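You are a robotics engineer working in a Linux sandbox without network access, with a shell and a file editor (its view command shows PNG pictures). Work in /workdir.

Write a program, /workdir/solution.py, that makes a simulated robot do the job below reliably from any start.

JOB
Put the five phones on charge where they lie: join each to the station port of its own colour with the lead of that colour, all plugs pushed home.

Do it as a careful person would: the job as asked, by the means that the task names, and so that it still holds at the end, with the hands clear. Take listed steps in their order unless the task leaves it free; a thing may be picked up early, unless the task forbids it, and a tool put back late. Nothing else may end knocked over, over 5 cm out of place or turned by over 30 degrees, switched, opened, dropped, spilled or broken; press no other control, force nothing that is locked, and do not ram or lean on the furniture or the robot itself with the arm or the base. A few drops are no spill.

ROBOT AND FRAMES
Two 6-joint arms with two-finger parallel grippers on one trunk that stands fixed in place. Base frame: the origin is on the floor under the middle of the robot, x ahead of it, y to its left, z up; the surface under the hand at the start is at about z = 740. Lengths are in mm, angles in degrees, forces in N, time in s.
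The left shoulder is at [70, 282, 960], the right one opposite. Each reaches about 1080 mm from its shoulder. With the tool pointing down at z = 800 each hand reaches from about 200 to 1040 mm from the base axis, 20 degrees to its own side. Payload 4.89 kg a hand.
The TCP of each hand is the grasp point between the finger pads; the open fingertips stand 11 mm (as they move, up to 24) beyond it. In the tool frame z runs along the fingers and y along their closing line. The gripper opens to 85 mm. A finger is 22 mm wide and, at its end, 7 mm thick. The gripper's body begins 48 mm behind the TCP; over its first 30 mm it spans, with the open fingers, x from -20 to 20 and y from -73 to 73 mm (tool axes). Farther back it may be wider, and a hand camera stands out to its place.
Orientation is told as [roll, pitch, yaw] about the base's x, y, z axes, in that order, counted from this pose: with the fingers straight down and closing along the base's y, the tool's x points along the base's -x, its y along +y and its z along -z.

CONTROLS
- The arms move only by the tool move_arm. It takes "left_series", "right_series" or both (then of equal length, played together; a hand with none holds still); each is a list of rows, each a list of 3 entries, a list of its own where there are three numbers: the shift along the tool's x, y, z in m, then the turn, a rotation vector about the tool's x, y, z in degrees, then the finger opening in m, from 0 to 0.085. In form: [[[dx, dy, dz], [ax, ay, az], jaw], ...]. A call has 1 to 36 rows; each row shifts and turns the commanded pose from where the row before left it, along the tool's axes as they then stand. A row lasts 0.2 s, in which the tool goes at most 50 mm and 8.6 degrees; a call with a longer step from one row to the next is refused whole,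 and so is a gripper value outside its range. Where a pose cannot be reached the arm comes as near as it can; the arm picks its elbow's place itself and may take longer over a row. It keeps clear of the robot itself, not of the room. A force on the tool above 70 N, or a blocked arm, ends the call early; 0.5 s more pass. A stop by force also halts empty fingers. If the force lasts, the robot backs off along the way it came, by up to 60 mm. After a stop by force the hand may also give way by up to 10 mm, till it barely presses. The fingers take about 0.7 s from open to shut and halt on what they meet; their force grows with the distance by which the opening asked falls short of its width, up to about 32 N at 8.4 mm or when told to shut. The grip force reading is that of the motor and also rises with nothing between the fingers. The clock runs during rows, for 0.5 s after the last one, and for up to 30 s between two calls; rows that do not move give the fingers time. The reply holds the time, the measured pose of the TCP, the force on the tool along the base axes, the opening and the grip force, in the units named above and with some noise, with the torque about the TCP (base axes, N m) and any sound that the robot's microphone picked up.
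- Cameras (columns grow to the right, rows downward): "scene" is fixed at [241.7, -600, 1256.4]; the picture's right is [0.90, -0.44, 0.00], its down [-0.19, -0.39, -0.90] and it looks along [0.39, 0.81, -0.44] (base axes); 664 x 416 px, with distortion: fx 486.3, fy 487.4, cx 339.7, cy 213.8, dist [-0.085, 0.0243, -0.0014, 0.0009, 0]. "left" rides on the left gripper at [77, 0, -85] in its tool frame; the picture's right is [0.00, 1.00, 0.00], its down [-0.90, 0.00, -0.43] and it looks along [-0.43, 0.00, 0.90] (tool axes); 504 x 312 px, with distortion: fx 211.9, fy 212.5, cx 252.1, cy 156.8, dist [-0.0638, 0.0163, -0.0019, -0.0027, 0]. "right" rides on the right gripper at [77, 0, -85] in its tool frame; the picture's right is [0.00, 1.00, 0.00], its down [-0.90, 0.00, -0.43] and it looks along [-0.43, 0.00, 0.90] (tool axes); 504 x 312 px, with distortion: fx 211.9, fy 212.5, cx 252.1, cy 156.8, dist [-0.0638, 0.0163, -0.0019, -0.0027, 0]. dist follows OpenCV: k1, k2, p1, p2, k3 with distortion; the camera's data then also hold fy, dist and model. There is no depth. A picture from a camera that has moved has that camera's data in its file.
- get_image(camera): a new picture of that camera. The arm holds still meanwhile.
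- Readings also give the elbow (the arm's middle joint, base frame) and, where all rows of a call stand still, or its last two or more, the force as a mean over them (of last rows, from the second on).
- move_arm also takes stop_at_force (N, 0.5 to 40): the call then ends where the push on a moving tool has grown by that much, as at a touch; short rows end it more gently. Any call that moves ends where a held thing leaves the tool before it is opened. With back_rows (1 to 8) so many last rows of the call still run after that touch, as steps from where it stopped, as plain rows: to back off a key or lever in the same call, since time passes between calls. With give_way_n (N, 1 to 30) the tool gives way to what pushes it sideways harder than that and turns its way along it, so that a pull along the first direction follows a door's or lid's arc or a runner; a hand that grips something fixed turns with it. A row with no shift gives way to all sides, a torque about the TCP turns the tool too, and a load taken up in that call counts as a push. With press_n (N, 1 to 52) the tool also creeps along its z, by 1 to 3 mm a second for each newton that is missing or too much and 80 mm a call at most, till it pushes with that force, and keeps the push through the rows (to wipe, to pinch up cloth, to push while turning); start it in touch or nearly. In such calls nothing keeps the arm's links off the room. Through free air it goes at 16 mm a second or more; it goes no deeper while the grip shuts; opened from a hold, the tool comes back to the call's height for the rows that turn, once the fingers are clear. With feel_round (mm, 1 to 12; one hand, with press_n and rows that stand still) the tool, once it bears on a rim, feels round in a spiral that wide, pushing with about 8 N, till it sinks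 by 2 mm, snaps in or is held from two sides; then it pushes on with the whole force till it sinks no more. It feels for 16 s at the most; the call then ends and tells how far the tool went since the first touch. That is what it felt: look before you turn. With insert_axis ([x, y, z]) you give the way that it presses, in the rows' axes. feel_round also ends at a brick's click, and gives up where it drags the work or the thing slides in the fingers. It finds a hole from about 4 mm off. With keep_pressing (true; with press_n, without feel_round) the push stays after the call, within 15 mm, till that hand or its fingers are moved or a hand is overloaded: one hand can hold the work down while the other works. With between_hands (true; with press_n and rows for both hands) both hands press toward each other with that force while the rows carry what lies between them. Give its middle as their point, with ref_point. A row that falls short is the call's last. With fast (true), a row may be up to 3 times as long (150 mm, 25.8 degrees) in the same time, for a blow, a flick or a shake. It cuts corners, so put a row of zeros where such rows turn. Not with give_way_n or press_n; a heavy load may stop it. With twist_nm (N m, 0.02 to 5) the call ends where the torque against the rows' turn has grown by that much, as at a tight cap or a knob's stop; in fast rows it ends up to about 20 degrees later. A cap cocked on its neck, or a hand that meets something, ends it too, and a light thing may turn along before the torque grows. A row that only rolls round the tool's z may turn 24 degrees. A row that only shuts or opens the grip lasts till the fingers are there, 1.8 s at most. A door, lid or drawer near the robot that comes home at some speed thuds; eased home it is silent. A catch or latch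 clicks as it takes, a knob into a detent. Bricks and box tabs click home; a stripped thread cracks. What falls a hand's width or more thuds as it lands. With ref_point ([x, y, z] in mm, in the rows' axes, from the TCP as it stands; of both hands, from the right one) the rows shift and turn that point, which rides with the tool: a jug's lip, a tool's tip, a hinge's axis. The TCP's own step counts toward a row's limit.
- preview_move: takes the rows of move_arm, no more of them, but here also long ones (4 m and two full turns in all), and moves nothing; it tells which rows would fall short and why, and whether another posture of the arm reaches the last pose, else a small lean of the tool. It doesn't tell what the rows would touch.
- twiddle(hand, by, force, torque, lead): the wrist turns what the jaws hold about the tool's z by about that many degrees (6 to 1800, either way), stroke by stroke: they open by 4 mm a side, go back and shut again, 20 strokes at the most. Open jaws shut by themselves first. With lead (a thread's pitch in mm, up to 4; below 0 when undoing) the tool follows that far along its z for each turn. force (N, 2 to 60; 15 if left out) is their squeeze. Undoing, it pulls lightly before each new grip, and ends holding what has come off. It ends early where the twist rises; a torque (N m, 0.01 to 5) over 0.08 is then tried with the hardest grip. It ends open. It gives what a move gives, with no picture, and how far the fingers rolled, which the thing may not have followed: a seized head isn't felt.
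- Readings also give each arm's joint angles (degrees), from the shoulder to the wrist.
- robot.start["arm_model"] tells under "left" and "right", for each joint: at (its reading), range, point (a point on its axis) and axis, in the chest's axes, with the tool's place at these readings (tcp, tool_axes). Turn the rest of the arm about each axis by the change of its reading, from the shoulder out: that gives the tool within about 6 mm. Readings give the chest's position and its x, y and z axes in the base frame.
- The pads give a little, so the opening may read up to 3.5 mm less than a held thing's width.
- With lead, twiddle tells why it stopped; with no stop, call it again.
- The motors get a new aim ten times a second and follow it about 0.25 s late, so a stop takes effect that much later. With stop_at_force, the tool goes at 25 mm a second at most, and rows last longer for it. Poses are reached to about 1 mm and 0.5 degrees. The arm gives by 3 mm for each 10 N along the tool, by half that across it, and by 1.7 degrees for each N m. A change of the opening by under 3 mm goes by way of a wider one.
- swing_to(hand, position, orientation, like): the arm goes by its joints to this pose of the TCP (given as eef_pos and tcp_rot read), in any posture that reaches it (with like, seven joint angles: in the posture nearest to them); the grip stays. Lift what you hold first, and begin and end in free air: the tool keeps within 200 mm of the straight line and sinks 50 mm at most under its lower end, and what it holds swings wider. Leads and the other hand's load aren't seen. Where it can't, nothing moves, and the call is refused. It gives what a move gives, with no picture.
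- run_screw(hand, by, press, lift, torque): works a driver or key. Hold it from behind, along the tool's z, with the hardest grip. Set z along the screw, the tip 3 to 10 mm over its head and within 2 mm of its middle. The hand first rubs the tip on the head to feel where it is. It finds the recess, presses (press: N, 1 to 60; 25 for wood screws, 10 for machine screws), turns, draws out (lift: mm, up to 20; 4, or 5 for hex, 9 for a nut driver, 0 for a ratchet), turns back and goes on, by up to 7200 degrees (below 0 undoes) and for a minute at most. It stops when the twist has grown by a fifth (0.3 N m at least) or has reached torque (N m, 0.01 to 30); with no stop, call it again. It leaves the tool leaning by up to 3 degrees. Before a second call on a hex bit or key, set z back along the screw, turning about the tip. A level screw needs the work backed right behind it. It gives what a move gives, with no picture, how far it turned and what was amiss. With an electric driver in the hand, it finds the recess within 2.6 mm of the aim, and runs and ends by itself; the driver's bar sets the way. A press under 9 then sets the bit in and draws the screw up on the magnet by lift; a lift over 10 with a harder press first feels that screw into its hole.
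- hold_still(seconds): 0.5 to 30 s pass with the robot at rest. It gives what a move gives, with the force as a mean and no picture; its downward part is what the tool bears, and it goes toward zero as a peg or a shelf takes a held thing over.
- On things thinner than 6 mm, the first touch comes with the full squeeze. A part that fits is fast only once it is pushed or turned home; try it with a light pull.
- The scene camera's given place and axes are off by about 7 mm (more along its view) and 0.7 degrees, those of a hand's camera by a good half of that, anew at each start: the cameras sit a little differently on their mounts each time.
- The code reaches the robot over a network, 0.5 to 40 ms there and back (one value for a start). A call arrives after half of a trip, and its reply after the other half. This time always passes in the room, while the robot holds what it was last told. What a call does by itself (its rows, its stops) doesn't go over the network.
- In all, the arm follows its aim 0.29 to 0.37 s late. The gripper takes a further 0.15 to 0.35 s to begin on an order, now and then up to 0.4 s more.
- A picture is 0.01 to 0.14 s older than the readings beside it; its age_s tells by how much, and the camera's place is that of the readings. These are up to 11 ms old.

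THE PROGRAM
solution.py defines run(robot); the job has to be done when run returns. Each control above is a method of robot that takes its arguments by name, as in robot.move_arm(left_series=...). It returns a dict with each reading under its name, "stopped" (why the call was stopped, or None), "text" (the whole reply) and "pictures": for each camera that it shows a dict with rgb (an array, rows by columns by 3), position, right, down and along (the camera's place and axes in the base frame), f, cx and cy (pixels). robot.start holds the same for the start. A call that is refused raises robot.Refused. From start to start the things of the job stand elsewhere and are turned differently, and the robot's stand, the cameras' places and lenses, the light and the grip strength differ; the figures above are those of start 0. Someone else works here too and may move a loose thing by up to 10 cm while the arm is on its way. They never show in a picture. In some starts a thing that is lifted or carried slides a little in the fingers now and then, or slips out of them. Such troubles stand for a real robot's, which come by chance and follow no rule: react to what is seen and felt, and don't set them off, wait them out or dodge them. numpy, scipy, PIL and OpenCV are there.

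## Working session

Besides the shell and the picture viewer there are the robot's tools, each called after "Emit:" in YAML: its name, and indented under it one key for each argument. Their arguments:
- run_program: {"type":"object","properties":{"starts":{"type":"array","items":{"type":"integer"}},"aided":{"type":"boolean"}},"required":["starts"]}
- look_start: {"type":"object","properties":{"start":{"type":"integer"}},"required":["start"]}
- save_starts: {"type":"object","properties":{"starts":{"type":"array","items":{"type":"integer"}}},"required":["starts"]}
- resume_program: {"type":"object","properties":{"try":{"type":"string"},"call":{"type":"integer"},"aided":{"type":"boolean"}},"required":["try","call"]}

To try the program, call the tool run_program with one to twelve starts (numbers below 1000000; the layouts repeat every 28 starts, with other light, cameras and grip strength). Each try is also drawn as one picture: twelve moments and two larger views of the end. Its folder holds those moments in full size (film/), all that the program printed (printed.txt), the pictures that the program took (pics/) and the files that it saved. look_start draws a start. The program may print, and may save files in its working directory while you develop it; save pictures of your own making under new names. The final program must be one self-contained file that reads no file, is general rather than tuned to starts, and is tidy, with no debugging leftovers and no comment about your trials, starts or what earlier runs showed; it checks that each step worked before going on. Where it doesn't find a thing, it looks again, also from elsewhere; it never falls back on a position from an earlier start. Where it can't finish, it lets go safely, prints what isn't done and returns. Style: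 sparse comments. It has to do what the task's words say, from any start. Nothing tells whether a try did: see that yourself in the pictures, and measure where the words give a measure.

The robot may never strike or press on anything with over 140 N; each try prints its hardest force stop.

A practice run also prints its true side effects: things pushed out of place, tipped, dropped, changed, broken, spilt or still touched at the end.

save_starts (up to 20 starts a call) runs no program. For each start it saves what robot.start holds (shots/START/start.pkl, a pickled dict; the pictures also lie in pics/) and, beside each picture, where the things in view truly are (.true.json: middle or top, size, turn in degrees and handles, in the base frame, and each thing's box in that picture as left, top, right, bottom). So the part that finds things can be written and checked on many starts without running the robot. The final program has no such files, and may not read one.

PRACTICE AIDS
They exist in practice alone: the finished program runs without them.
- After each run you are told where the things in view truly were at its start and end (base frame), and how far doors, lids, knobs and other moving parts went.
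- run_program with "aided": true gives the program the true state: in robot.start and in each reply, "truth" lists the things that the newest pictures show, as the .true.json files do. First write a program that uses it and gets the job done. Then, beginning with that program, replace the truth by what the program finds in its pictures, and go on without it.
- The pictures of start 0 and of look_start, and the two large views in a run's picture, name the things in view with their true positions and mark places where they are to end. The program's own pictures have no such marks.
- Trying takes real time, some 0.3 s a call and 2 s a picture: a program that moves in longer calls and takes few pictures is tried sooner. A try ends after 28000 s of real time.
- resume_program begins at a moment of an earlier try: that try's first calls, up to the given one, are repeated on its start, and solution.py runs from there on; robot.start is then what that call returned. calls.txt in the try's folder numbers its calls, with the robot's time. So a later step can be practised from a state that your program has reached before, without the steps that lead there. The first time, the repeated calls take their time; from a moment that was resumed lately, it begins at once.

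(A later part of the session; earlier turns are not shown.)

Emit:
run_program:
  starts: [0,2,4,5,6,7,8,9,10,11,12,13]

```text
start 0: the program ran to its end; ended at 508 s after 287 calls; force stops 0; side effects: none; picture: runs/012_start0/film.png
truly, at the start (base frame, mm): red charging lead middle [566.0, 271.0, 742.0]; small red plug middle [627.0, 342.0, 744.0], turned -57.0 degrees; wide red plug middle [656.0, 296.0, 744.0], turned -57.0 degrees; green charging lead middle [565.0, 170.0, 742.0]; small green plug middle [656.0, 194.0, 744.0], turned -92.0 degrees; wide green plug middle [654.0, 140.0, 744.0], turned -92.0 degrees; yellow charging lead middle [609.0, 25.0, 742.0]; small yellow plug middle [668.0, 98.0, 744.0], turned -56.0 degrees; wide yellow plug middle [699.0, 53.0, 744.0], turned -57.0 degrees; orange charging lead middle [536.0, -16.0, 743.0]; small orange plug middle [628.0, -26.0, 745.0], turned -115.0 degrees; wide orange plug middle [610.0, -78.0, 744.0], turned -113.0 degrees; blue charging lead middle [567.0, -114.0, 742.0]; small blue plug middle [660.0, -128.0, 744.0], turned -115.0 degrees; wide blue plug middle [637.0, -177.0, 744.0], turned -115.0 degrees; red cased phone middle [788.0, 354.0, 809.0], turned -90.0 degrees
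truly, at the end (base frame, mm): red charging lead middle [626.0, 260.0, 773.0]; small red plug middle [699.0, 354.0, 809.0], turned -90.0 degrees; wide red plug middle [707.0, 168.0, 772.0], turned -90.0 degrees; green charging lead middle [617.0, 75.0, 768.0]; small green plug middle [698.0, 105.0, 809.0], turned -90.0 degrees; wide green plug middle [707.0, 44.0, 772.0], turned -90.0 degrees; yellow charging lead middle [627.0, 257.0, 768.0]; small yellow plug middle [698.0, 230.0, 809.0], turned -90.0 degrees; wide yellow plug middle [707.0, 292.0, 772.0], turned -90.0 degrees; orange charging lead middle [627.0, -109.0, 769.0]; small orange plug middle [698.0, -142.0, 809.0], turned -90.0 degrees; wide orange plug middle [707.0, -80.0, 772.0], turned -90.0 degrees; blue charging lead middle [626.0, -112.0, 772.0]; small blue plug middle [698.0, -18.0, 809.0], turned -90.0 degrees; wide blue plug middle [707.0, -204.0, 772.0], turned -90.0 degrees; purple phone body middle [613.0, -429.0, 754.0], turned -92.0 degrees
.  765.8] [-0.2, -3.8, 131.0] F[-0.7  0.6  0.3] w21.0 t470.2  
  r 3 rows  -> [455.  -96.  765.8] [-0.2, -3.8, 131.0] F[-0.11  0.08 -0.14] w12.2 t471.9  
gripped 12.2 short 0.3
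  shot 68 right 
in hand [ 0.75  1.07 -0.  ] 0.021876049286045026
  r 22 rows  -> [658.9 -19.8 858.1] [0.1, -3.9, 0.0] F[ 0.6 -0.9 -0.3] w12.9 t477.2  
  r 2 rows  -> [668.1 -19.8 830.9] [0.1, -3.9, 0.0] F[0.5 0.1 0. ] w12.9 t478.3  
  shot 69 right 
before insert [-0.69 -1.08  0.  ] 0.0357111617763893
  r 7 rows  -> [679.9 -18.7 830.8] [0.1, -3.9, 0.0] F[ 0.07 -0.06 -0.26] w12.9 t480.6  
  r 2 rows  -> [680.4 -20.  830.8] [0.1, -3.9, 0.0] F[ 0.8 -0.8  0.1] w12.9 t481.7  
  r 2 rows  -> [680.3 -19.9 830.8] [0.1, -3.9, 0.0] F[ 0.5 -0.1  0.6] w12.9 t482.7  
  r 7 rows {'press_n': 7} -> [687.8 -19.1 830.2] [0.1, -3.6, 0.0] F[-3.02 -0.15  0.2 ] w12.9 t484.8  
    nose [ 4.92  0.26 -0.53]
  r 8 rows {'press_n': 15} -> [693.4 -18.6 830.2] [0.1, -3.4, 0.1] F[-9.23  1.16  1.71] w12.9 t487.1  heard: snap
    nose [10.45  0.81 -0.62]
  r 8 rows {'press_n': 15} -> [693.5 -18.6 830.3] [0.1, -3.1, 0.1] F[-13.88   1.07   2.6 ] w12.9 t489.4  
    nose [10.43  0.81 -0.64]
  r 2 rows  -> [693.5 -18.6 830.3] [0.1, -3.1, 0.1] F[-0.3   0.07  0.21] w19.7 t491.3  
  r 3 rows  -> [695.7 -19.6 875.9] [-0.1, -3.6, 0.1] F[ 0.6  0.7 -0.4] w19.7 t492.5  
  r 5 rows  -> [ 756.7 -173.6  906.7] [0.0, -10.4, -0.2] F[0.7 0.3 0. ] w85.3 t494.2  
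  shot 70 right 
    gap blue wide [-0.3   0.16  0.  ] 0.012
    gap orange small [ 2.19 -0.09  0.  ] 0.013
  r 4 rows  -> [756.  -49.2 903. ] [-0.1, -10.4, -0.2] F[0.3 0.2 0.1] w85.3 t496.0  
  shot 71 right 
    gap orange wide [-0.72  0.06  0.  ] 0.012
    gap blue small [ 2.24 -0.71  0.  ] 0.013
  r 11 rows  -> [ 498.7 -400.8 1028.9] [0.1, -0.4, 0.1] F[ 0.3 -0.2 -0.3] w85.3 t499.2  
  l 11 rows  -> [759.3  74.1 905.2] [0.0, -10.1, 0.1] F[-0.3  0.4  0.2] w85.5 t502.1  
  shot 72 left 
    gap green wide [-0.44  0.05  0.  ] 0.012
    gap green small [ 0.32 -0.4   0.  ] 0.014
  l 4 rows  -> [758.2 197.1 903.4] [-0.1, -10.2, 0.1] F[-0.4 -1.   0. ] w85.5 t503.9  
  shot 73 left 
    gap red wide [-0.51 -0.15  0.  ] 0.014
    gap yellow small [ 0.34 -0.28  0.  ] 0.015
  l 4 rows  -> [757.5 320.7 903.1] [-0.1, -10.2, 0.1] F[ 0.8 -0.1  0. ] w85.5 t505.8  
  shot 74 left 
    gap yellow wide [-0.58  0.26  0.  ] 0.012
    gap red small [ 0.38 -0.    0.  ] 0.016
  l 7 rows  -> [ 501.1  400.7 1032.6] [-0.1, -0.5, -0.2] F[ 0.7 -0.5  0. ] w85.5 t508.1  
All five phones are on charge.

start 2: the program ran to its end; ended at 741 s after 389 calls; force stops 0; side effects: none; picture: runs/012_start2/film.png
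truly, at the start (base frame, mm): red charging lead middle [669.0, 427.0, 742.0]; small red plug middle [762.0, 410.0, 744.0], turned -117.0 degrees; wide red plug middle [737.0, 362.0, 744.0], turned -117.0 degrees; green charging lead middle [657.0, 261.0, 742.0]; small green plug middle [747.0, 288.0, 744.0], turned -89.0 degrees; wide green plug middle [747.0, 234.0, 744.0], turned -89.0 degrees; yellow charging lead middle [700.0, 111.0, 742.0]; small yellow plug middle [778.0, 164.0, 744.0], turned -72.0 degrees; wide yellow plug middle [794.0, 112.0, 744.0], turned -72.0 degrees; orange charging lead middle [639.0, -24.0, 743.0]; small orange plug middle [718.0, 29.0, 744.0], turned -71.0 degrees; wide orange plug middle [725.0, -10.0, 745.0], turned -60.0 degrees; blue charging lead middle [703.0, -83.0, 744.0]; small blue plug middle [792.0, -73.0, 744.0], turned -103.0 degrees; wide blue plug middle [790.0, -129.0, 744.0], turned -102.0 degrees; orange cased phone middle [887.0, -92.0, 809.0], turned -90.0 degrees
truly, at the end (base frame, mm): red charging lead middle [669.0, 427.0, 742.0]; small red plug middle [762.0, 410.0, 744.0], turned -117.0 degrees; wide red plug middle [737.0, 362.0, 744.0], turned -117.0 degrees; green charging lead middle [604.0, 100.0, 746.0]; small green plug middle [509.0, 209.0, 748.0], turned 31.0 degrees; wide green plug middle [752.0, 92.0, 749.0], turned -88.0 degrees; yellow charging lead middle [700.0, 110.0, 742.0]; small yellow plug middle [778.0, 164.0, 744.0], turned -72.0 degrees; wide yellow plug middle [792.0, 112.0, 744.0], turned -71.0 degrees; orange charging lead middle [478.0, 227.0, 743.0]; small orange plug middle [441.0, 80.0, 744.0], turned 163.0 degrees; wide orange plug middle [436.0, 377.0, 746.0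], turned 10.0 degrees; blue charging lead middle [730.0, -60.0, 764.0]; small blue plug middle [798.0, 32.0, 809.0], turned -90.0 degrees; wide blue plug middle [807.0, -154.0, 772.0], turned -90.0 degrees; purple phone body middle [713.0, -379.0, 754.0], turned -92.0 degrees
-1.1 m0.020> over -0.3
  r 7 rows  -> [547.7 -47.9 784.8] [0.0, 2.1, 135.9] F[ 0.09  0.31 -0.08] w20.7 t699.3  
  r 4 rows {'stop_at_force': 4} -> [548.1 -47.7 764.8] [0.0, 2.1, 135.9] F[-0.1 -0.2 -0.2] w20.7 t700.8  
  r 3 rows  -> [548.1 -47.7 764.8] [0.0, 2.1, 135.9] F[ 0.12  0.06 -0.09] w12.8 t702.7  
gripped 12.8 short -1.0
  shot 108 right 
in hand [0.09 0.18 0.  ] 0.0209802415197171
  r 23 rows  -> [763.6  31.9 857.1] [-0.2, -4.1, 0.3] F[ 0.2  0.9 -0.7] w12.8 t708.3  
  r 2 rows  -> [774.4  30.3 829.5] [0.0, -3.7, 0.3] F[ 0.3  0.2 -0.5] w12.8 t709.4  
  shot 109 right 
before insert [ 1.34 -0.24 -0.  ] 0.044109886934605776
  r 6 rows  -> [786.   31.2 827.4] [0.0, -3.6, 0.3] F[-0.89  0.   -0.98] w12.8 t711.5  
  r 2 rows  -> [786.1  31.2 828.2] [0.0, -3.6, 0.3] F[-0.5  0.  -1.1] w12.8 t712.6  
  r 7 rows {'press_n': 7} -> [788.3  31.7 828.1] [0.0, -3.3, 0.3] F[-4.81 -0.65 -1.2 ] w12.8 t714.7  
    nose [ 1.06  0.06 -0.32]
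  r 7 rows {'press_n': 7} -> [788.6  32.  827.6] [0.0, -3.4, 0.3] F[-6.05 -0.74 -1.07] w12.8 t716.8  
    nose [ 1.39  0.36 -0.78]
  r 5 rows  -> [781.6  31.5 827.9] [-0.2, -3.8, 0.3] F[-0.4 -0.5 -0.7] w12.8 t718.6  
  r 4 rows  -> [784.9  31.2 828.4] [0.2, -3.9, 0.3] F[-0.2  -0.34 -1.06] w12.8 t720.1  
  r 7 rows {'press_n': 7} -> [788.7  32.1 827.8] [0.2, -3.5, 0.3] F[-4.4   0.02 -1.27] w12.8 t722.2  
    nose [ 1.53  0.53 -0.54]
  r 7 rows {'press_n': 7} -> [789.1  32.1 828. ] [0.2, -3.5, 0.3] F[-6.18  0.38 -1.24] w12.8 t724.3  
    nose [ 1.93  0.53 -0.34]
  r 8 rows {'press_n': 15} -> [793.5  31.9 828. ] [0.1, -3.1, 0.3] F[-10.81  -0.31  -1.06] w12.8 t726.6  heard: snap
    nose [ 6.19  0.28 -0.5 ]
  r 8 rows {'press_n': 15} -> [793.5  31.9 828. ] [0.1, -3.1, 0.3] F[-14.9   -0.82   0.22] w12.4 t729.0  
    nose [ 6.19  0.28 -0.5 ]
  r 2 rows  -> [793.4  31.8 828. ] [0.1, -3.0, 0.3] F[-0.31  0.03  0.07] w19.5 t730.9  
  r 3 rows  -> [795.2  30.2 873.1] [0.4, -3.7, 0.3] F[ 0.5 -0.2 -0.2] w19.5 t732.2  
  r 6 rows  -> [ 859.4 -154.5  905.7] [-0.2, -10.4, 0.1] F[0.2 0.3 0.9] w84.9 t734.1  
  shot 110 right 
    gap blue wide [-0.72  0.04  0.  ] 0.011
  r 6 rows  -> [858.3  33.4 905.1] [-0.3, -10.4, 0.1] F[1.  1.2 0.4] w84.9 t737.1  
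  shot 111 right 
    gap blue small [0.56 0.1  0.  ] 0.011
  r 13 rows  -> [ 497.6 -399.  1030.6] [0.3, -0.5, 0.0] F[-1.1 -0.6  1.2] w84.9 t740.7  
Not plugged in: wide red plug, small red plug, wide orange plug, small orange plug, wide yellow plug, small yellow plug, wide green plug, small green plug

start 4: the program ran to its end; ended at 556 s after 315 calls; force stops 0; side effects: none; picture: runs/012_start4/film.png
truly, at the start (base frame, mm): red charging lead middle [752.0, 441.0, 742.0]; small red plug middle [845.0, 426.0, 744.0], turned -116.0 degrees; wide red plug middle [821.0, 377.0, 744.0], turned -116.0 degrees; green charging lead middle [701.0, 264.0, 742.0]; small green plug middle [788.0, 301.0, 744.0], turned -84.0 degrees; wide green plug middle [793.0, 247.0, 744.0], turned -84.0 degrees; yellow charging lead middle [708.0, 150.0, 742.0]; small yellow plug middle [792.0, 173.0, 744.0], turned -79.0 degrees; wide yellow plug middle [802.0, 120.0, 744.0], turned -79.0 degrees; orange charging lead middle [670.0, 44.0, 742.0]; small orange plug middle [736.0, 108.0, 744.0], turned -61.0 degrees; wide orange plug middle [763.0, 66.0, 744.0], turned -64.0 degrees; blue charging lead middle [631.0, -87.0, 742.0]; small blue plug middle [699.0, -44.0, 744.0], turned -77.0 degrees; wide blue plug middle [729.0, -66.0, 744.0], turned -70.0 degrees; red cased phone middle [938.0, 454.0, 809.0], turned -90.0 degrees
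truly, at the end (base frame, mm): red charging lead middle [777.0, 360.0, 770.0]; small red plug middle [849.0, 453.0, 809.0], turned -90.0 degrees; wide red plug middle [857.0, 268.0, 772.0], turned -90.0 degrees; green charging lead middle [767.0, 175.0, 768.0]; small green plug middle [848.0, 205.0, 809.0], turned -90.0 degrees; wide green plug middle [857.0, 144.0, 772.0], turned -90.0 degrees; yellow charging lead middle [777.0, 365.0, 768.0]; small yellow plug middle [849.0, 330.0, 809.0], turned -90.0 degrees; wide yellow plug middle [857.0, 392.0, 772.0], turned -90.0 degrees; orange charging lead middle [776.0, -13.0, 768.0]; small orange plug middle [848.0, -43.0, 809.0], turned -90.0 degrees; wide orange plug middle [857.0, 19.0, 771.0], turned -90.0 degrees; blue charging lead middle [776.0, -12.0, 773.0]; small blue plug middle [848.0, 81.0, 809.0], turned -90.0 degrees; wide blue plug middle [857.0, -104.0, 772.0], turned -90.0 degrees; purple phone body middle [763.0, -329.0, 754.0], turned -92.0 degrees
 t511.8  
  l 3 rows  -> [614.4  12.3 765.2] [0.0, -3.9, 125.1] F[-0.16  0.09 -0.02] w12.3 t513.4  
gripped 12.3 short -0.3
  shot 84 left 
in hand [ 0.27 -0.27  0.  ] 0.022161564201681132
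  l 22 rows  -> [812.3  82.  858.4] [0.1, -4.0, 0.1] F[-0.4 -0.5 -0.4] w12.9 t518.6  
  l 2 rows  -> [822.4  81.1 830.1] [0.1, -4.2, -0.2] F[ 0.2  0.1 -0.2] w12.9 t519.7  
  shot 85 left 
before insert [0.43 0.61 0.  ] 0.18287458436383672
  l 6 rows  -> [834.9  82.  829.7] [0.1, -4.1, -0.1] F[ 0.09 -0.13 -0.63] w12.9 t521.8  
  l 7 rows {'press_n': 7} -> [838.2  81.4 829.8] [0.1, -3.8, -0.1] F[-4.06  0.55 -1.41] w12.9 t523.9  
    nose [ 1.95 -0.15 -0.29]
  l 7 rows {'press_n': 7} -> [838.2  81.4 829.8] [0.1, -3.8, -0.1] F[-6.14  0.66 -1.29] w12.9 t525.9  
    nose [ 1.95 -0.15 -0.29]
  l 8 rows {'press_n': 15} -> [843.4  81.4 829.8] [0.2, -3.5, -0.2] F[-9.29  0.37 -0.84] w12.9 t528.1  heard: snap
    nose [ 7.04 -0.15 -0.42]
  l 8 rows {'press_n': 15} -> [843.5  81.4 829.8] [0.2, -3.4, -0.1] F[-14.2    1.29  -0.08] w12.9 t530.4  
    nose [ 7.1  -0.11 -0.46]
  l 2 rows  -> [843.5  81.4 829.8] [0.2, -3.4, -0.1] F[-0.35  0.17  0.1 ] w19.9 t532.2  
  l 3 rows  -> [845.6  82.  875.4] [0.2, -3.9, -0.2] F[ 0.7  1.1 -0.1] w19.9 t533.6  
  l 12 rows  -> [ 499.9  399.5 1027. ] [-0.2, -0.7, -0.1] F[ 0.8 -0.5 -0.5] w84.8 t536.8  
  r 13 rows  -> [906.3 -72.6 904.9] [0.0, -10.1, 0.1] F[-1.1 -0.7  0. ] w85.5 t540.2  
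  shot 86 right 
    gap blue wide [-0.14  0.46  0.  ] 0.014
    gap orange small [ 0.65 -0.46  0.  ] 0.012
  r 12 rows  -> [ 498.  -399.5 1026. ] [0.0, -0.7, 0.3] F[-0.4 -0.4  0.2] w85.5 t543.6  
  l 14 rows  -> [906.8  51.3 904.4] [-0.1, -9.9, 0.2] F[0.1 0.5 0.3] w84.8 t547.2  
  shot 87 left 
    gap orange wide [-0.98 -0.17  0.  ] 0.013
    gap blue small [ 0.49 -0.28  0.  ] 0.015
  l 4 rows  -> [907.2 174.4 905.2] [-0.2, -9.9, 0.2] F[-0.6 -0.4 -0.2] w84.8 t549.0  
  shot 88 left 
    gap green wide [-0.53 -0.28  0.  ] 0.014
    gap green small [ 0.54 -0.42  0.  ] 0.015
  l 4 rows  -> [906.6 298.4 903.9] [-0.2, -9.9, 0.2] F[ 0.7 -0.3  0.2] w84.8 t550.8  
  shot 89 left 
    gap red wide [-0.26 -0.38  0.  ] 0.011
    gap yellow small [ 0.65 -0.44  0.  ] 0.013
  l 4 rows  -> [906.2 422.9 904. ] [-0.1, -9.9, 0.2] F[ 0.  -1.1 -0.2] w84.8 t552.5  
  shot 90 left 
    gap yellow wide [-0.23 -0.22  0.  ] 0.012
    gap red small [ 0.9  -0.62  0.  ] 0.012
  l 10 rows  -> [ 500.3  399.3 1027.9] [0.1, -0.6, -0.1] F[ 0.  -0.7 -0.4] w84.8 t555.5  
All five phones are on charge.

start 5: the program ran to its end; ended at 542 s after 295 calls; force stops 0; side effects: none; picture: runs/012_start5/film.png
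truly, at the start (base frame, mm): red charging lead middle [600.0, 292.0, 742.0]; small red plug middle [683.0, 336.0, 744.0], turned -79.0 degrees; wide red plug middle [693.0, 283.0, 744.0], turned -79.0 degrees; green charging lead middle [638.0, 168.0, 742.0]; small green plug middle [729.0, 194.0, 744.0], turned -90.0 degrees; wide green plug middle [728.0, 140.0, 744.0], turned -90.0 degrees; yellow charging lead middle [575.0, 62.0, 742.0]; small yellow plug middle [655.0, 113.0, 744.0], turned -74.0 degrees; wide yellow plug middle [669.0, 61.0, 744.0], turned -74.0 degrees; orange charging lead middle [568.0, -8.0, 744.0]; small orange plug middle [660.0, -22.0, 744.0], turned -117.0 degrees; wide orange plug middle [639.0, -72.0, 744.0], turned -116.0 degrees; blue charging lead middle [634.0, -193.0, 742.0]; small blue plug middle [725.0, -167.0, 744.0], turned -90.0 degrees; wide blue plug middle [723.0, -221.0, 744.0], turned -90.0 degrees; orange cased phone middle [837.0, -142.0, 809.0], turned -90.0 degrees
truly, at the end (base frame, mm): red charging lead middle [676.0, 261.0, 771.0]; small red plug middle [749.0, 354.0, 809.0], turned -90.0 degrees; wide red plug middle [757.0, 168.0, 772.0], turned -90.0 degrees; green charging lead middle [667.0, 76.0, 768.0]; small green plug middle [748.0, 106.0, 809.0], turned -90.0 degrees; wide green plug middle [757.0, 44.0, 772.0], turned -90.0 degrees; yellow charging lead middle [677.0, 261.0, 769.0]; small yellow plug middle [748.0, 230.0, 809.0], turned -90.0 degrees; wide yellow plug middle [757.0, 292.0, 772.0], turned -90.0 degrees; orange charging lead middle [677.0, -114.0, 768.0]; small orange plug middle [748.0, -142.0, 809.0], turned -90.0 degrees; wide orange plug middle [757.0, -80.0, 772.0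], turned -90.0 degrees; blue charging lead middle [676.0, -112.0, 772.0]; small blue plug middle [748.0, -18.0, 809.0], turned -90.0 degrees; wide blue plug middle [757.0, -204.0, 772.0], turned -90.0 degrees; purple phone body middle [663.0, -429.0, 754.0], turned -92.0 degrees
.0, 132.4] F[-0.15 -0.06 -0.17] w21.2 t503.0  
  r 4 rows {'stop_at_force': 4} -> [ 501.2 -106.3  765.8] [-0.1, -4.0, 132.4] F[-0.2  0.1  0.5] w21.2 t504.4  
  r 3 rows  -> [ 501.2 -106.4  765.7] [-0.1, -4.0, 132.4] F[-0.05 -0.3   0.09] w12.4 t506.1  
gripped 12.4 short 0.2
  shot 72 right 
in hand [ 0.05 -0.47 -0.  ] 0.01839243450350807
  r 23 rows  -> [711.1 -17.8 858.8] [0.2, -4.1, 0.3] F[ 0.2 -0.2 -0.5] w12.7 t511.6  
  r 2 rows  -> [720.1 -17.1 832.1] [0.2, -4.1, 0.3] F[ 0.  -0.1 -0.4] w12.7 t512.6  
  shot 73 right 
before insert [-1.18  1.    0.  ] 0.01858546549856508
  r 7 rows  -> [732.6 -16.4 831.3] [0.2, -4.1, 0.3] F[-0.05  0.    0.06] w12.7 t514.9  
  r 2 rows  -> [733.5 -17.1 831.1] [0.2, -4.1, 0.3] F[ 0.1 -0.8 -0.5] w12.7 t515.9  
  r 7 rows {'press_n': 7} -> [739.2 -17.5 829.7] [0.1, -3.6, 0.3] F[-3.28 -0.39 -0.26] w12.6 t518.0  
    nose [ 4.48 -0.2  -1.01]
  r 8 rows {'press_n': 15} -> [744.3 -17.9 829.7] [0.0, -3.4, 0.2] F[-9.63 -1.81  0.53] w12.6 t520.3  heard: snap
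    nose [ 9.51 -0.68 -1.1 ]
  r 8 rows {'press_n': 15} -> [744.5 -17.8 829.7] [0.0, -3.3, 0.2] F[-14.45  -2.88   1.85] w12.6 t522.5  
    nose [ 9.67 -0.58 -1.14]
  r 2 rows  -> [744.4 -17.8 829.7] [0.0, -3.2, 0.2] F[-0.08  0.1   0.17] w20.6 t524.4  
  r 4 rows  -> [745.8 -17.8 875.9] [0.1, -4.0, 0.2] F[0.  0.2 0.3] w20.6 t525.9  
  r 5 rows  -> [ 806.5 -172.2  906.3] [0.0, -10.3, 0.0] F[ 0.6 -0.1  0.2] w85.1 t527.5  
  shot 74 right 
    gap blue wide [-0.37  0.42  0.  ] 0.011
    gap orange small [1.66 0.38 0.  ] 0.016
  r 4 rows  -> [807.9 -46.8 905.8] [-0.1, -10.3, 0.0] F[ 0.6  0.9 -0.3] w85.1 t529.3  
  shot 75 right 
    gap orange wide [-0.65  0.45  0.  ] 0.013
    gap blue small [1.4  0.03 0.  ] 0.017
  r 11 rows  -> [ 498.3 -398.7 1028. ] [0.2, -0.6, -0.1] F[0.2 0.6 0.6] w85.1 t532.4  
  l 12 rows  -> [809.5  74.5 903.7] [0.2, -10.1, 0.2] F[-0.2  0.1  0.6] w85.1 t535.5  
  shot 76 left 
    gap green wide [-0.05 -0.29  0.  ] 0.013
    gap green small [0.52 0.3  0.  ] 0.018
  l 4 rows  -> [806.6 197.4 904.3] [-0.1, -10.3, 0.1] F[ 1.4  0.  -0.3] w85.1 t537.4  
  shot 77 left 
    gap red wide [-0.29 -0.12  0.  ] 0.010
    gap yellow small [0.34 0.31 0.  ] 0.015
  l 4 rows  -> [807.9 323.5 904.1] [-0.1, -10.3, 0.1] F[ 0.4 -0.2 -0.6] w85.1 t539.1  
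  shot 78 left 
    gap yellow wide [-0.04 -0.13  0.  ] 0.011
    gap red small [ 0.56 -0.15  0.  ] 0.014
  l 8 rows  -> [ 499.2  400.4 1027.4] [0.0, -0.5, 0.0] F[-0.4 -0.1 -0.2] w85.1 t541.7  
All five phones are on charge.

start 6: the program ran to its end; ended at 514 s after 306 calls; force stops 0; side effects: none; picture: runs/012_start6/film.png
truly, at the start (base frame, mm): red charging lead middle [639.0, 368.0, 742.0]; small red plug middle [731.0, 388.0, 744.0], turned -94.0 degrees; wide red plug middle [727.0, 334.0, 744.0], turned -94.0 degrees; green charging lead middle [609.0, 268.0, 742.0]; small green plug middle [702.0, 284.0, 744.0], turned -96.0 degrees; wide green plug middle [695.0, 231.0, 744.0], turned -96.0 degrees; yellow charging lead middle [605.0, 172.0, 742.0]; small yellow plug middle [697.0, 192.0, 744.0], turned -94.0 degrees; wide yellow plug middle [692.0, 139.0, 744.0], turned -94.0 degrees; orange charging lead middle [597.0, 8.0, 742.0]; small orange plug middle [691.0, 17.0, 744.0], turned -101.0 degrees; wide orange plug middle [680.0, -36.0, 744.0], turned -101.0 degrees; blue charging lead middle [607.0, -139.0, 742.0]; small blue plug middle [701.0, -141.0, 744.0], turned -107.0 degrees; wide blue plug middle [684.0, -192.0, 744.0], turned -107.0 degrees; orange cased phone middle [837.0, -92.0, 809.0], turned -90.0 degrees
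truly, at the end (base frame, mm): red charging lead middle [676.0, 310.0, 772.0]; small red plug middle [749.0, 404.0, 809.0], turned -90.0 degrees; wide red plug middle [757.0, 218.0, 772.0], turned -90.0 degrees; green charging lead middle [667.0, 126.0, 768.0]; small green plug middle [748.0, 156.0, 809.0], turned -90.0 degrees; wide green plug middle [757.0, 94.0, 771.0], turned -90.0 degrees; yellow charging lead middle [677.0, 307.0, 767.0]; small yellow plug middle [748.0, 280.0, 809.0], turned -90.0 degrees; wide yellow plug middle [757.0, 342.0, 771.0], turned -90.0 degrees; orange charging lead middle [677.0, -62.0, 768.0]; small orange plug middle [748.0, -92.0, 809.0], turned -90.0 degrees; wide orange plug middle [757.0, -30.0, 772.0], turned -90.0 degrees; blue charging lead middle [676.0, -61.0, 772.0]; small blue plug middle [748.0, 32.0, 809.0], turned -90.0 degrees; wide blue plug middle [757.0, -154.0, 772.0], turned -90.0 degrees; purple phone body middle [663.0, -379.0, 754.0], turned -92.0 degrees
4] h118.9 p-3.1 r-2.4 m0.017> over 1.6
  r 7 rows  -> [527.5 -30.2 784.7] [-0.1, -3.9, 119.2] F[ 0.08 -0.15 -0.32] w20.8 t478.0  
  r 4 rows {'stop_at_force': 4} -> [526.9 -28.6 764.7] [0.0, -3.9, 119.2] F[-1.2 -0.1  1. ] w20.8 t479.4  
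  r 3 rows  -> [526.8 -28.7 764.9] [0.0, -3.9, 119.2] F[ 0.03 -0.22  0.56] w12.4 t481.2  
gripped 12.4 short -0.6
  shot 82 right 
in hand [0.87 0.56 0.  ] 0.015902559789448944
  r 21 rows  -> [711.   32.3 858.8] [0.2, -4.3, 0.0] F[-0.2 -1.1 -0.7] w12.6 t486.2  
  r 2 rows  -> [721.7  31.1 830.2] [0.2, -4.3, 0.0] F[-1.4 -0.7  0. ] w12.6 t487.2  
  shot 83 right 
before insert [-0.66 -0.31  0.  ] 0.08059078916602126
  r 6 rows  -> [732.7  31.9 829.8] [0.1, -4.3, 0.1] F[ 0.07  0.09 -0.1 ] w12.6 t489.2  
  r 7 rows {'press_n': 7} -> [739.3  32.1 829.4] [0.1, -3.7, 0.1] F[-3.22 -0.05 -0.36] w12.6 t491.2  
    nose [ 4.4   0.41 -0.43]
  r 8 rows {'press_n': 15} -> [744.5  31.9 829.5] [0.1, -3.4, 0.1] F[-9.65 -0.75  1.26] w12.6 t493.4  heard: snap
    nose [ 9.5   0.21 -0.45]
  r 8 rows {'press_n': 15} -> [744.7  32.1 829.5] [0.0, -3.3, 0.0] F[-14.88  -2.29   2.64] w12.2 t495.6  
    nose [ 9.66  0.33 -0.49]
  r 2 rows  -> [744.6  32.  829.5] [0.0, -3.3, 0.0] F[-0.39  0.18  0.16] w19.5 t497.2  
  r 3 rows  -> [746.7  32.1 874.2] [-0.2, -3.7, 0.0] F[ 0.4  0.8 -0.4] w19.5 t498.5  
  r 5 rows  -> [ 807.8 -123.1  905.2] [-0.1, -10.5, 0.1] F[ 0.3  0.9 -0.2] w85.1 t500.1  
  shot 84 right 
    gap blue wide [-0.96  0.34  0.  ] 0.011
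    gap orange small [0.16 0.54 0.  ] 0.014
  r 4 rows  -> [805.7   1.1 905.8] [0.2, -10.5, 0.0] F[-0.1 -0.6  0.4] w85.1 t502.0  
  shot 85 right 
    gap orange wide [-0.72 -0.39  0.  ] 0.013
    gap blue small [1.62 0.17 0.  ] 0.013
  r 12 rows  -> [ 500.  -400.7 1028.9] [0.1, -0.2, 0.1] F[ 0.5  0.  -0.2] w85.1 t505.5  
  l 11 rows  -> [807.3 125.4 904. ] [0.4, -10.0, 0.3] F[-0.2  0.1  0.3] w85.1 t508.3  
  shot 86 left 
    gap green wide [-0.29  0.23  0.  ] 0.015
    gap green small [ 0.65 -0.    0.  ] 0.015
  l 4 rows  -> [806.1 250.8 904.2] [0.2, -10.1, 0.3] F[-1.   0.3 -1.1] w85.1 t510.0  
  shot 87 left 
    gap red wide [-0.2  -0.11  0.  ] 0.012
    gap yellow small [ 0.62 -0.16  0.  ] 0.013
  l 4 rows  -> [804.8 374.7 904.1] [0.2, -10.1, 0.3] F[-0.7 -0.3  0.1] w85.1 t511.7  
  shot 88 left 
    gap yellow wide [-0.75 -0.19  0.  ] 0.014
    gap red small [ 1.02 -0.47  0.  ] 0.016
  l 8 rows  -> [ 500.6  399.6 1028.2] [-0.1, -0.5, 0.2] F[ 0.5  0.5 -0.7] w85.1 t514.2  
All five phones are on charge.

start 7: the program ran to its end; ended at 701 s after 379 calls; force stops 0; side effects: none; picture: runs/012_start7/film.png
truly, at the start (base frame, mm): red charging lead middle [584.0, 362.0, 742.0]; small red plug middle [678.0, 353.0, 744.0], turned -112.0 degrees; wide red plug middle [657.0, 303.0, 744.0], turned -112.0 degrees; green charging lead middle [624.0, 162.0, 743.0]; small green plug middle [724.0, 200.0, 744.0], turned -78.0 degrees; wide green plug middle [704.0, 124.0, 745.0], turned -93.0 degrees; yellow charging lead middle [608.0, 78.0, 742.0]; small yellow plug middle [681.0, 145.0, 744.0], turned -64.0 degrees; wide yellow plug middle [698.0, 89.0, 744.0], turned -63.0 degrees; orange charging lead middle [555.0, 14.0, 743.0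]; small orange plug middle [646.0, 13.0, 745.0], turned -107.0 degrees; wide orange plug middle [637.0, -32.0, 744.0], turned -105.0 degrees; blue charging lead middle [645.0, -84.0, 742.0]; small blue plug middle [741.0, -98.0, 744.0], turned -121.0 degrees; wide blue plug middle [712.0, -144.0, 744.0], turned -121.0 degrees; orange cased phone middle [837.0, -142.0, 809.0], turned -90.0 degrees
truly, at the end (base frame, mm): red charging lead middle [677.0, 260.0, 773.0]; small red plug middle [748.0, 354.0, 810.0], turned -89.0 degrees; wide red plug middle [757.0, 168.0, 772.0], turned -90.0 degrees; green charging lead middle [667.0, 74.0, 767.0]; small green plug middle [748.0, 106.0, 809.0], turned -90.0 degrees; wide green plug middle [757.0, 44.0, 772.0], turned -90.0 degrees; yellow charging lead middle [676.0, 261.0, 769.0]; small yellow plug middle [748.0, 230.0, 809.0], turned -90.0 degrees; wide yellow plug middle [757.0, 292.0, 772.0], turned -90.0 degrees; orange charging lead middle [676.0, -111.0, 769.0]; small orange plug middle [748.0, -142.0, 809.0], turned -90.0 degrees; wide orange plug middle [757.0, -80.0, 772.0], turned -90.0 degrees; blue charging lead middle [676.0, -115.0, 773.0]; small blue plug middle [748.0, -19.0, 809.0], turned -90.0 degrees; wide blue plug middle [757.0, -204.0, 772.0], turned -90.0 degrees; purple phone body middle [663.0, -429.0, 754.0], turned -92.0 degrees
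] w21.4 t662.8  
  r 4 rows {'stop_at_force': 4} -> [511.3 -91.  766.6] [-0.1, -3.9, 121.9] F[-0.3  0.2 -0.3] w21.4 t664.2  
  r 1 rows {'stop_at_force': 4} -> [511.7 -90.  765.5] [-0.1, -3.9, 121.9] F[ 0.5 -0.5  0.3] w21.4 t665.1  
  r 3 rows  -> [511.7 -90.  765.4] [-0.1, -3.9, 121.9] F[ 0.1  -0.03 -0.25] w12.4 t667.0  
gripped 12.4 short -0.1
  shot 85 right 
in hand [0.39 0.44 0.  ] 0.010663689461736271
  r 21 rows  -> [714.9 -20.2 857.8] [0.2, -4.0, -0.1] F[-0.1  0.6  0.5] w13.0 t672.0  
  r 2 rows  -> [724.6 -20.5 831.1] [0.2, -4.1, -0.1] F[ 0.2  0.  -0.3] w13.0 t673.1  
  shot 86 right 
before insert [-0.98 -0.04 -0.  ] 0.020967333042747605
  r 6 rows  -> [735.6 -18.3 830. ] [0.2, -4.1, -0.1] F[ 0.32 -0.29  0.16] w13.0 t675.2  
  r 7 rows {'press_n': 7} -> [740.1 -18.3 829.9] [0.2, -3.7, 0.0] F[-3.82 -0.07  0.92] w13.0 t677.2  
    nose [ 3.55 -0.08 -0.43]
  r 8 rows {'press_n': 15} -> [745.6 -18.1 829.9] [0.2, -3.4, 0.0] F[-9.72 -0.21  2.18] w13.0 t679.5  heard: snap
    nose [ 8.94  0.13 -0.54]
  r 8 rows {'press_n': 15} -> [745.7 -18.1 830. ] [0.2, -3.4, 0.0] F[-14.43  -0.41   3.07] w12.4 t681.7  
    nose [ 9.04  0.13 -0.44]
  r 2 rows  -> [745.6 -18.1 829.9] [0.2, -3.4, 0.0] F[-0.26  0.11  0.44] w20.4 t683.6  
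  r 3 rows  -> [748.  -17.4 876.3] [-0.1, -3.8, 0.0] F[ 0.1  0.3 -1.2] w20.4 t684.9  
  r 5 rows  -> [ 804.9 -174.2  904.7] [0.1, -10.5, -0.3] F[-0.4 -1.1  0.8] w85.3 t686.5  
  shot 87 right 
    gap blue wide [-0.19  0.3   0.  ] 0.012
    gap orange small [0.49 0.89 0.  ] 0.017
  r 4 rows  -> [804.9 -50.8 905.2] [-0.1, -10.4, -0.3] F[-0.4 -0.1 -0.2] w85.3 t688.3  
  shot 88 right 
    gap orange wide [-0.22 -0.05  0.  ] 0.013
    gap blue small [ 0.91 -0.82  0.  ] 0.020
  r 11 rows  -> [ 498.1 -398.4 1029.9] [0.1, -0.5, 0.0] F[-0.4 -0.6 -0.7] w85.3 t691.5  
  l 12 rows  -> [806.3  77.3 902.1] [0.0, -10.2, 0.0] F[0.8 0.  0.2] w85.4 t694.8  
  shot 89 left 
    gap green wide [-0.33 -0.05  0.  ] 0.017
    gap green small [ 0.7  -0.04  0.  ] 0.014
  l 4 rows  -> [806.9 200.3 907.2] [-0.1, -10.2, 0.1] F[-0.2  0.7  0.6] w85.4 t696.5  
  shot 90 left 
    gap red wide [-0.42 -0.35  0.  ] 0.012
    gap yellow small [0.94 0.17 0.  ] 0.013
  l 4 rows  -> [806.1 324.7 904. ] [-0.1, -10.2, 0.1] F[1.3 0.6 0.1] w85.4 t698.3  
  shot 91 left 
    gap yellow wide [-0.5  -0.51  0.  ] 0.011
    gap red small [ 0.51 -0.14  0.  ] 0.012
  l 8 rows  -> [ 499.3  398.2 1031.2] [-0.1, -0.6, -0.1] F[-0.7  0.4 -0.4] w85.4 t700.9  
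All five phones are on charge.

start 8: the program ran to its end; ended at 520 s after 308 calls; force stops 0; side effects: none; picture: runs/012_start8/film.png
truly, at the start (base frame, mm): red charging lead middle [591.0, 325.0, 742.0]; small red plug middle [652.0, 396.0, 744.0], turned -56.0 degrees; wide red plug middle [680.0, 351.0, 744.0], turned -58.0 degrees; green charging lead middle [600.0, 273.0, 744.0]; small green plug middle [689.0, 293.0, 745.0], turned -96.0 degrees; wide green plug middle [690.0, 244.0, 744.0], turned -92.0 degrees; yellow charging lead middle [521.0, 140.0, 742.0]; small yellow plug middle [605.0, 182.0, 744.0], turned -80.0 degrees; wide yellow plug middle [614.0, 129.0, 744.0], turned -80.0 degrees; orange charging lead middle [533.0, -62.0, 743.0]; small orange plug middle [602.0, 2.0, 744.0], turned -63.0 degrees; wide orange plug middle [624.0, -44.0, 745.0], turned -62.0 degrees; blue charging lead middle [606.0, -106.0, 742.0]; small blue plug middle [695.0, -90.0, 744.0], turned -99.0 degrees; wide blue plug middle [695.0, -146.0, 744.0], turned -97.0 degrees; yellow cased phone middle [788.0, 280.0, 809.0], turned -90.0 degrees
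truly, at the end (base frame, mm): red charging lead middle [626.0, 310.0, 773.0]; small red plug middle [699.0, 404.0, 809.0], turned -90.0 degrees; wide red plug middle [707.0, 218.0, 772.0], turned -90.0 degrees; green charging lead middle [617.0, 126.0, 768.0]; small green plug middle [698.0, 156.0, 809.0], turned -90.0 degrees; wide green plug middle [707.0, 94.0, 772.0], turned -90.0 degrees; yellow charging lead middle [627.0, 306.0, 768.0]; small yellow plug middle [698.0, 280.0, 809.0], turned -90.0 degrees; wide yellow plug middle [707.0, 342.0, 772.0], turned -90.0 degrees; orange charging lead middle [627.0, -63.0, 768.0]; small orange plug middle [698.0, -92.0, 809.0], turned -90.0 degrees; wide orange plug middle [707.0, -30.0, 772.0], turned -90.0 degrees; blue charging lead middle [626.0, -61.0, 772.0]; small blue plug middle [698.0, 32.0, 809.0], turned -90.0 degrees; wide blue plug middle [707.0, -154.0, 772.0], turned -90.0 degrees; purple phone body middle [613.0, -379.0, 754.0], turned -92.0 degrees
h121.1 p-4.1 r-2.3 m0.015> over -0.2
  r 7 rows  -> [474.1 -37.4 785.4] [-0.2, -4.1, 121.8] F[ 0.07 -0.12 -0.28] w21.2 t483.5  
  r 4 rows {'stop_at_force': 4} -> [473.  -35.1 765. ] [-0.2, -4.1, 121.5] F[-0.3 -1.  -0.3] w21.2 t484.9  
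  r 3 rows  -> [473.1 -35.1 765.1] [-0.1, -4.1, 121.4] F[-0.19 -0.22  0.35] w12.2 t486.5  
gripped 12.2 short -0.4
  shot 83 right 
in hand [-0.29  0.21  0.  ] 0.011684130761744807
  r 21 rows  -> [661.   32.1 857.5] [0.3, -4.4, 0.1] F[-0.6  0.3  0.9] w12.7 t491.5  
  r 2 rows  -> [671.9  32.1 830.6] [-0.1, -4.1, 0.1] F[-0.1  0.2  0.4] w12.7 t492.5  
  shot 84 right 
before insert [-1.07  0.72 -0.  ] 0.01631304661714254
  r 6 rows  -> [682.8  32.2 829.9] [-0.1, -4.1, 0.1] F[ 0.32  0.12 -0.35] w12.7 t494.6  
  r 7 rows {'press_n': 7} -> [689.4  32.6 829.7] [-0.1, -3.8, 0.1] F[-3.5  -0.31  0.42] w12.7 t496.6  
    nose [ 5.18  0.01 -0.37]
  r 8 rows {'press_n': 15} -> [694.5  32.2 829.5] [-0.3, -3.5, 0.0] F[-10.01  -2.17   2.16] w12.6 t498.8  heard: snap
    nose [10.17 -0.51 -0.7 ]
  r 8 rows {'press_n': 15} -> [694.7  32.2 829.6] [-0.3, -3.4, 0.1] F[-14.6   -2.73   3.06] w12.6 t501.0  
    nose [10.33 -0.47 -0.64]
  r 2 rows  -> [694.6  32.2 829.6] [-0.3, -3.4, 0.1] F[-0.14 -0.08  0.02] w20.2 t502.8  
  r 4 rows  -> [694.7  32.  875.2] [-0.2, -4.1, 0.0] F[-0.3 -0.3 -0.8] w20.2 t504.2  
  r 5 rows  -> [ 759.4 -124.4  905.4] [0.2, -10.5, 0.1] F[-0.2 -0.8 -0.1] w85.2 t506.0  
  shot 85 right 
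    gap blue wide [-0.91  0.21  0.  ] 0.010
    gap orange small [-0.17  0.13  0.  ] 0.015
  r 4 rows  -> [756.9   2.4 903.8] [0.1, -10.4, 0.2] F[ 0.5  0.2 -0.6] w85.2 t507.7  
  shot 86 right 
    gap orange wide [-0.81 -0.4   0.  ] 0.011
    gap blue small [1.92 0.02 0.  ] 0.014
  r 12 rows  -> [ 499.6 -399.3 1029.8] [0.2, -0.4, 0.0] F[-0.2  1.2  0. ] w85.2 t511.8  
  l 10 rows  -> [758. 126. 904.] [0.3, -10.1, 0.0] F[0.2 0.9 1.3] w85.0 t514.4  
  shot 87 left 
    gap green wide [0.06 0.51 0.  ] 0.012
    gap green small [-0.01  0.38  0.  ] 0.014
  l 4 rows  -> [755.3 249.8 906.4] [0.0, -10.3, 0.0] F[-0.4 -0.3  0.6] w85.0 t516.1  
  shot 88 left 
    gap red wide [-0.21  0.1   0.  ] 0.013
    gap yellow small [0.18 0.25 0.  ] 0.014
  l 4 rows  -> [754.8 373.3 906.7] [0.0, -10.2, 0.0] F[ 0.2 -0.6 -0.1] w85.0 t518.0  
  shot 89 left 
    gap yellow wide [-0.07  0.47  0.  ] 0.013
    gap red small [0.67 0.2  0.  ] 0.014
  l 7 rows  -> [ 500.3  401.  1028.1] [-0.2, -0.5, -0.1] F[-0.7 -0.2 -0.6] w85.0 t520.3  
All five phones are on charge.

start 9: the program ran to its end; ended at 594 s after 316 calls; force stops 0; side effects: none; picture: runs/012_start9/film.png
truly, at the start (base frame, mm): red charging lead middle [617.0, 326.0, 742.0]; small red plug middle [712.0, 327.0, 744.0], turned -106.0 degrees; wide red plug middle [696.0, 275.0, 744.0], turned -106.0 degrees; green charging lead middle [575.0, 163.0, 742.0]; small green plug middle [660.0, 206.0, 744.0], turned -78.0 degrees; wide green plug middle [667.0, 152.0, 744.0], turned -79.0 degrees; yellow charging lead middle [654.0, 146.0, 744.0]; small yellow plug middle [739.0, 181.0, 744.0], turned -84.0 degrees; wide yellow plug middle [747.0, 129.0, 745.0], turned -85.0 degrees; orange charging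 lead middle [648.0, 96.0, 744.0]; small orange plug middle [740.0, 75.0, 744.0], turned -119.0 degrees; wide orange plug middle [713.0, 29.0, 744.0], turned -119.0 degrees; blue charging lead middle [619.0, -35.0, 742.0]; small blue plug middle [709.0, -62.0, 744.0], turned -123.0 degrees; wide blue plug middle [679.0, -107.0, 744.0], turned -123.0 degrees; red cased phone middle [838.0, 354.0, 809.0], turned -90.0 degrees
truly, at the end (base frame, mm): red charging lead middle [676.0, 260.0, 772.0]; small red plug middle [749.0, 354.0, 809.0], turned -90.0 degrees; wide red plug middle [757.0, 168.0, 772.0], turned -90.0 degrees; green charging lead middle [667.0, 73.0, 768.0]; small green plug middle [748.0, 106.0, 809.0], turned -90.0 degrees; wide green plug middle [757.0, 44.0, 772.0], turned -90.0 degrees; yellow charging lead middle [678.0, 257.0, 768.0]; small yellow plug middle [748.0, 230.0, 809.0], turned -90.0 degrees; wide yellow plug middle [757.0, 292.0, 772.0], turned -90.0 degrees; orange charging lead middle [677.0, -114.0, 768.0]; small orange plug middle [748.0, -142.0, 809.0], turned -90.0 degrees; wide orange plug middle [757.0, -80.0, 772.0], turned -90.0 degrees; blue charging lead middle [676.0, -112.0, 773.0]; small blue plug middle [748.0, -18.0, 809.0], turned -90.0 degrees; wide blue plug middle [757.0, -204.0, 772.0], turned -90.0 degrees; purple phone body middle [663.0, -429.0, 754.0], turned -92.0 degrees
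 -0.21 -0.41] w21.3 t554.8  
  r 4 rows {'stop_at_force': 4} -> [553.1 -64.8 765.2] [-0.2, -4.1, 113.7] F[ 0.8  0.  -1. ] w21.3 t556.3  
  r 3 rows  -> [553.1 -64.8 765.2] [-0.2, -4.1, 114.2] F[-0.13 -0.05  0.17] w12.9 t557.9  
gripped 12.9 short -0.3
  shot 77 right 
in hand [-0.22  0.78  0.  ] 0.014169658182006401
  r 21 rows  -> [710.7 -18.3 858. ] [-0.2, -4.1, -0.1] F[ 0.4 -0.5  0.8] w12.9 t563.0  
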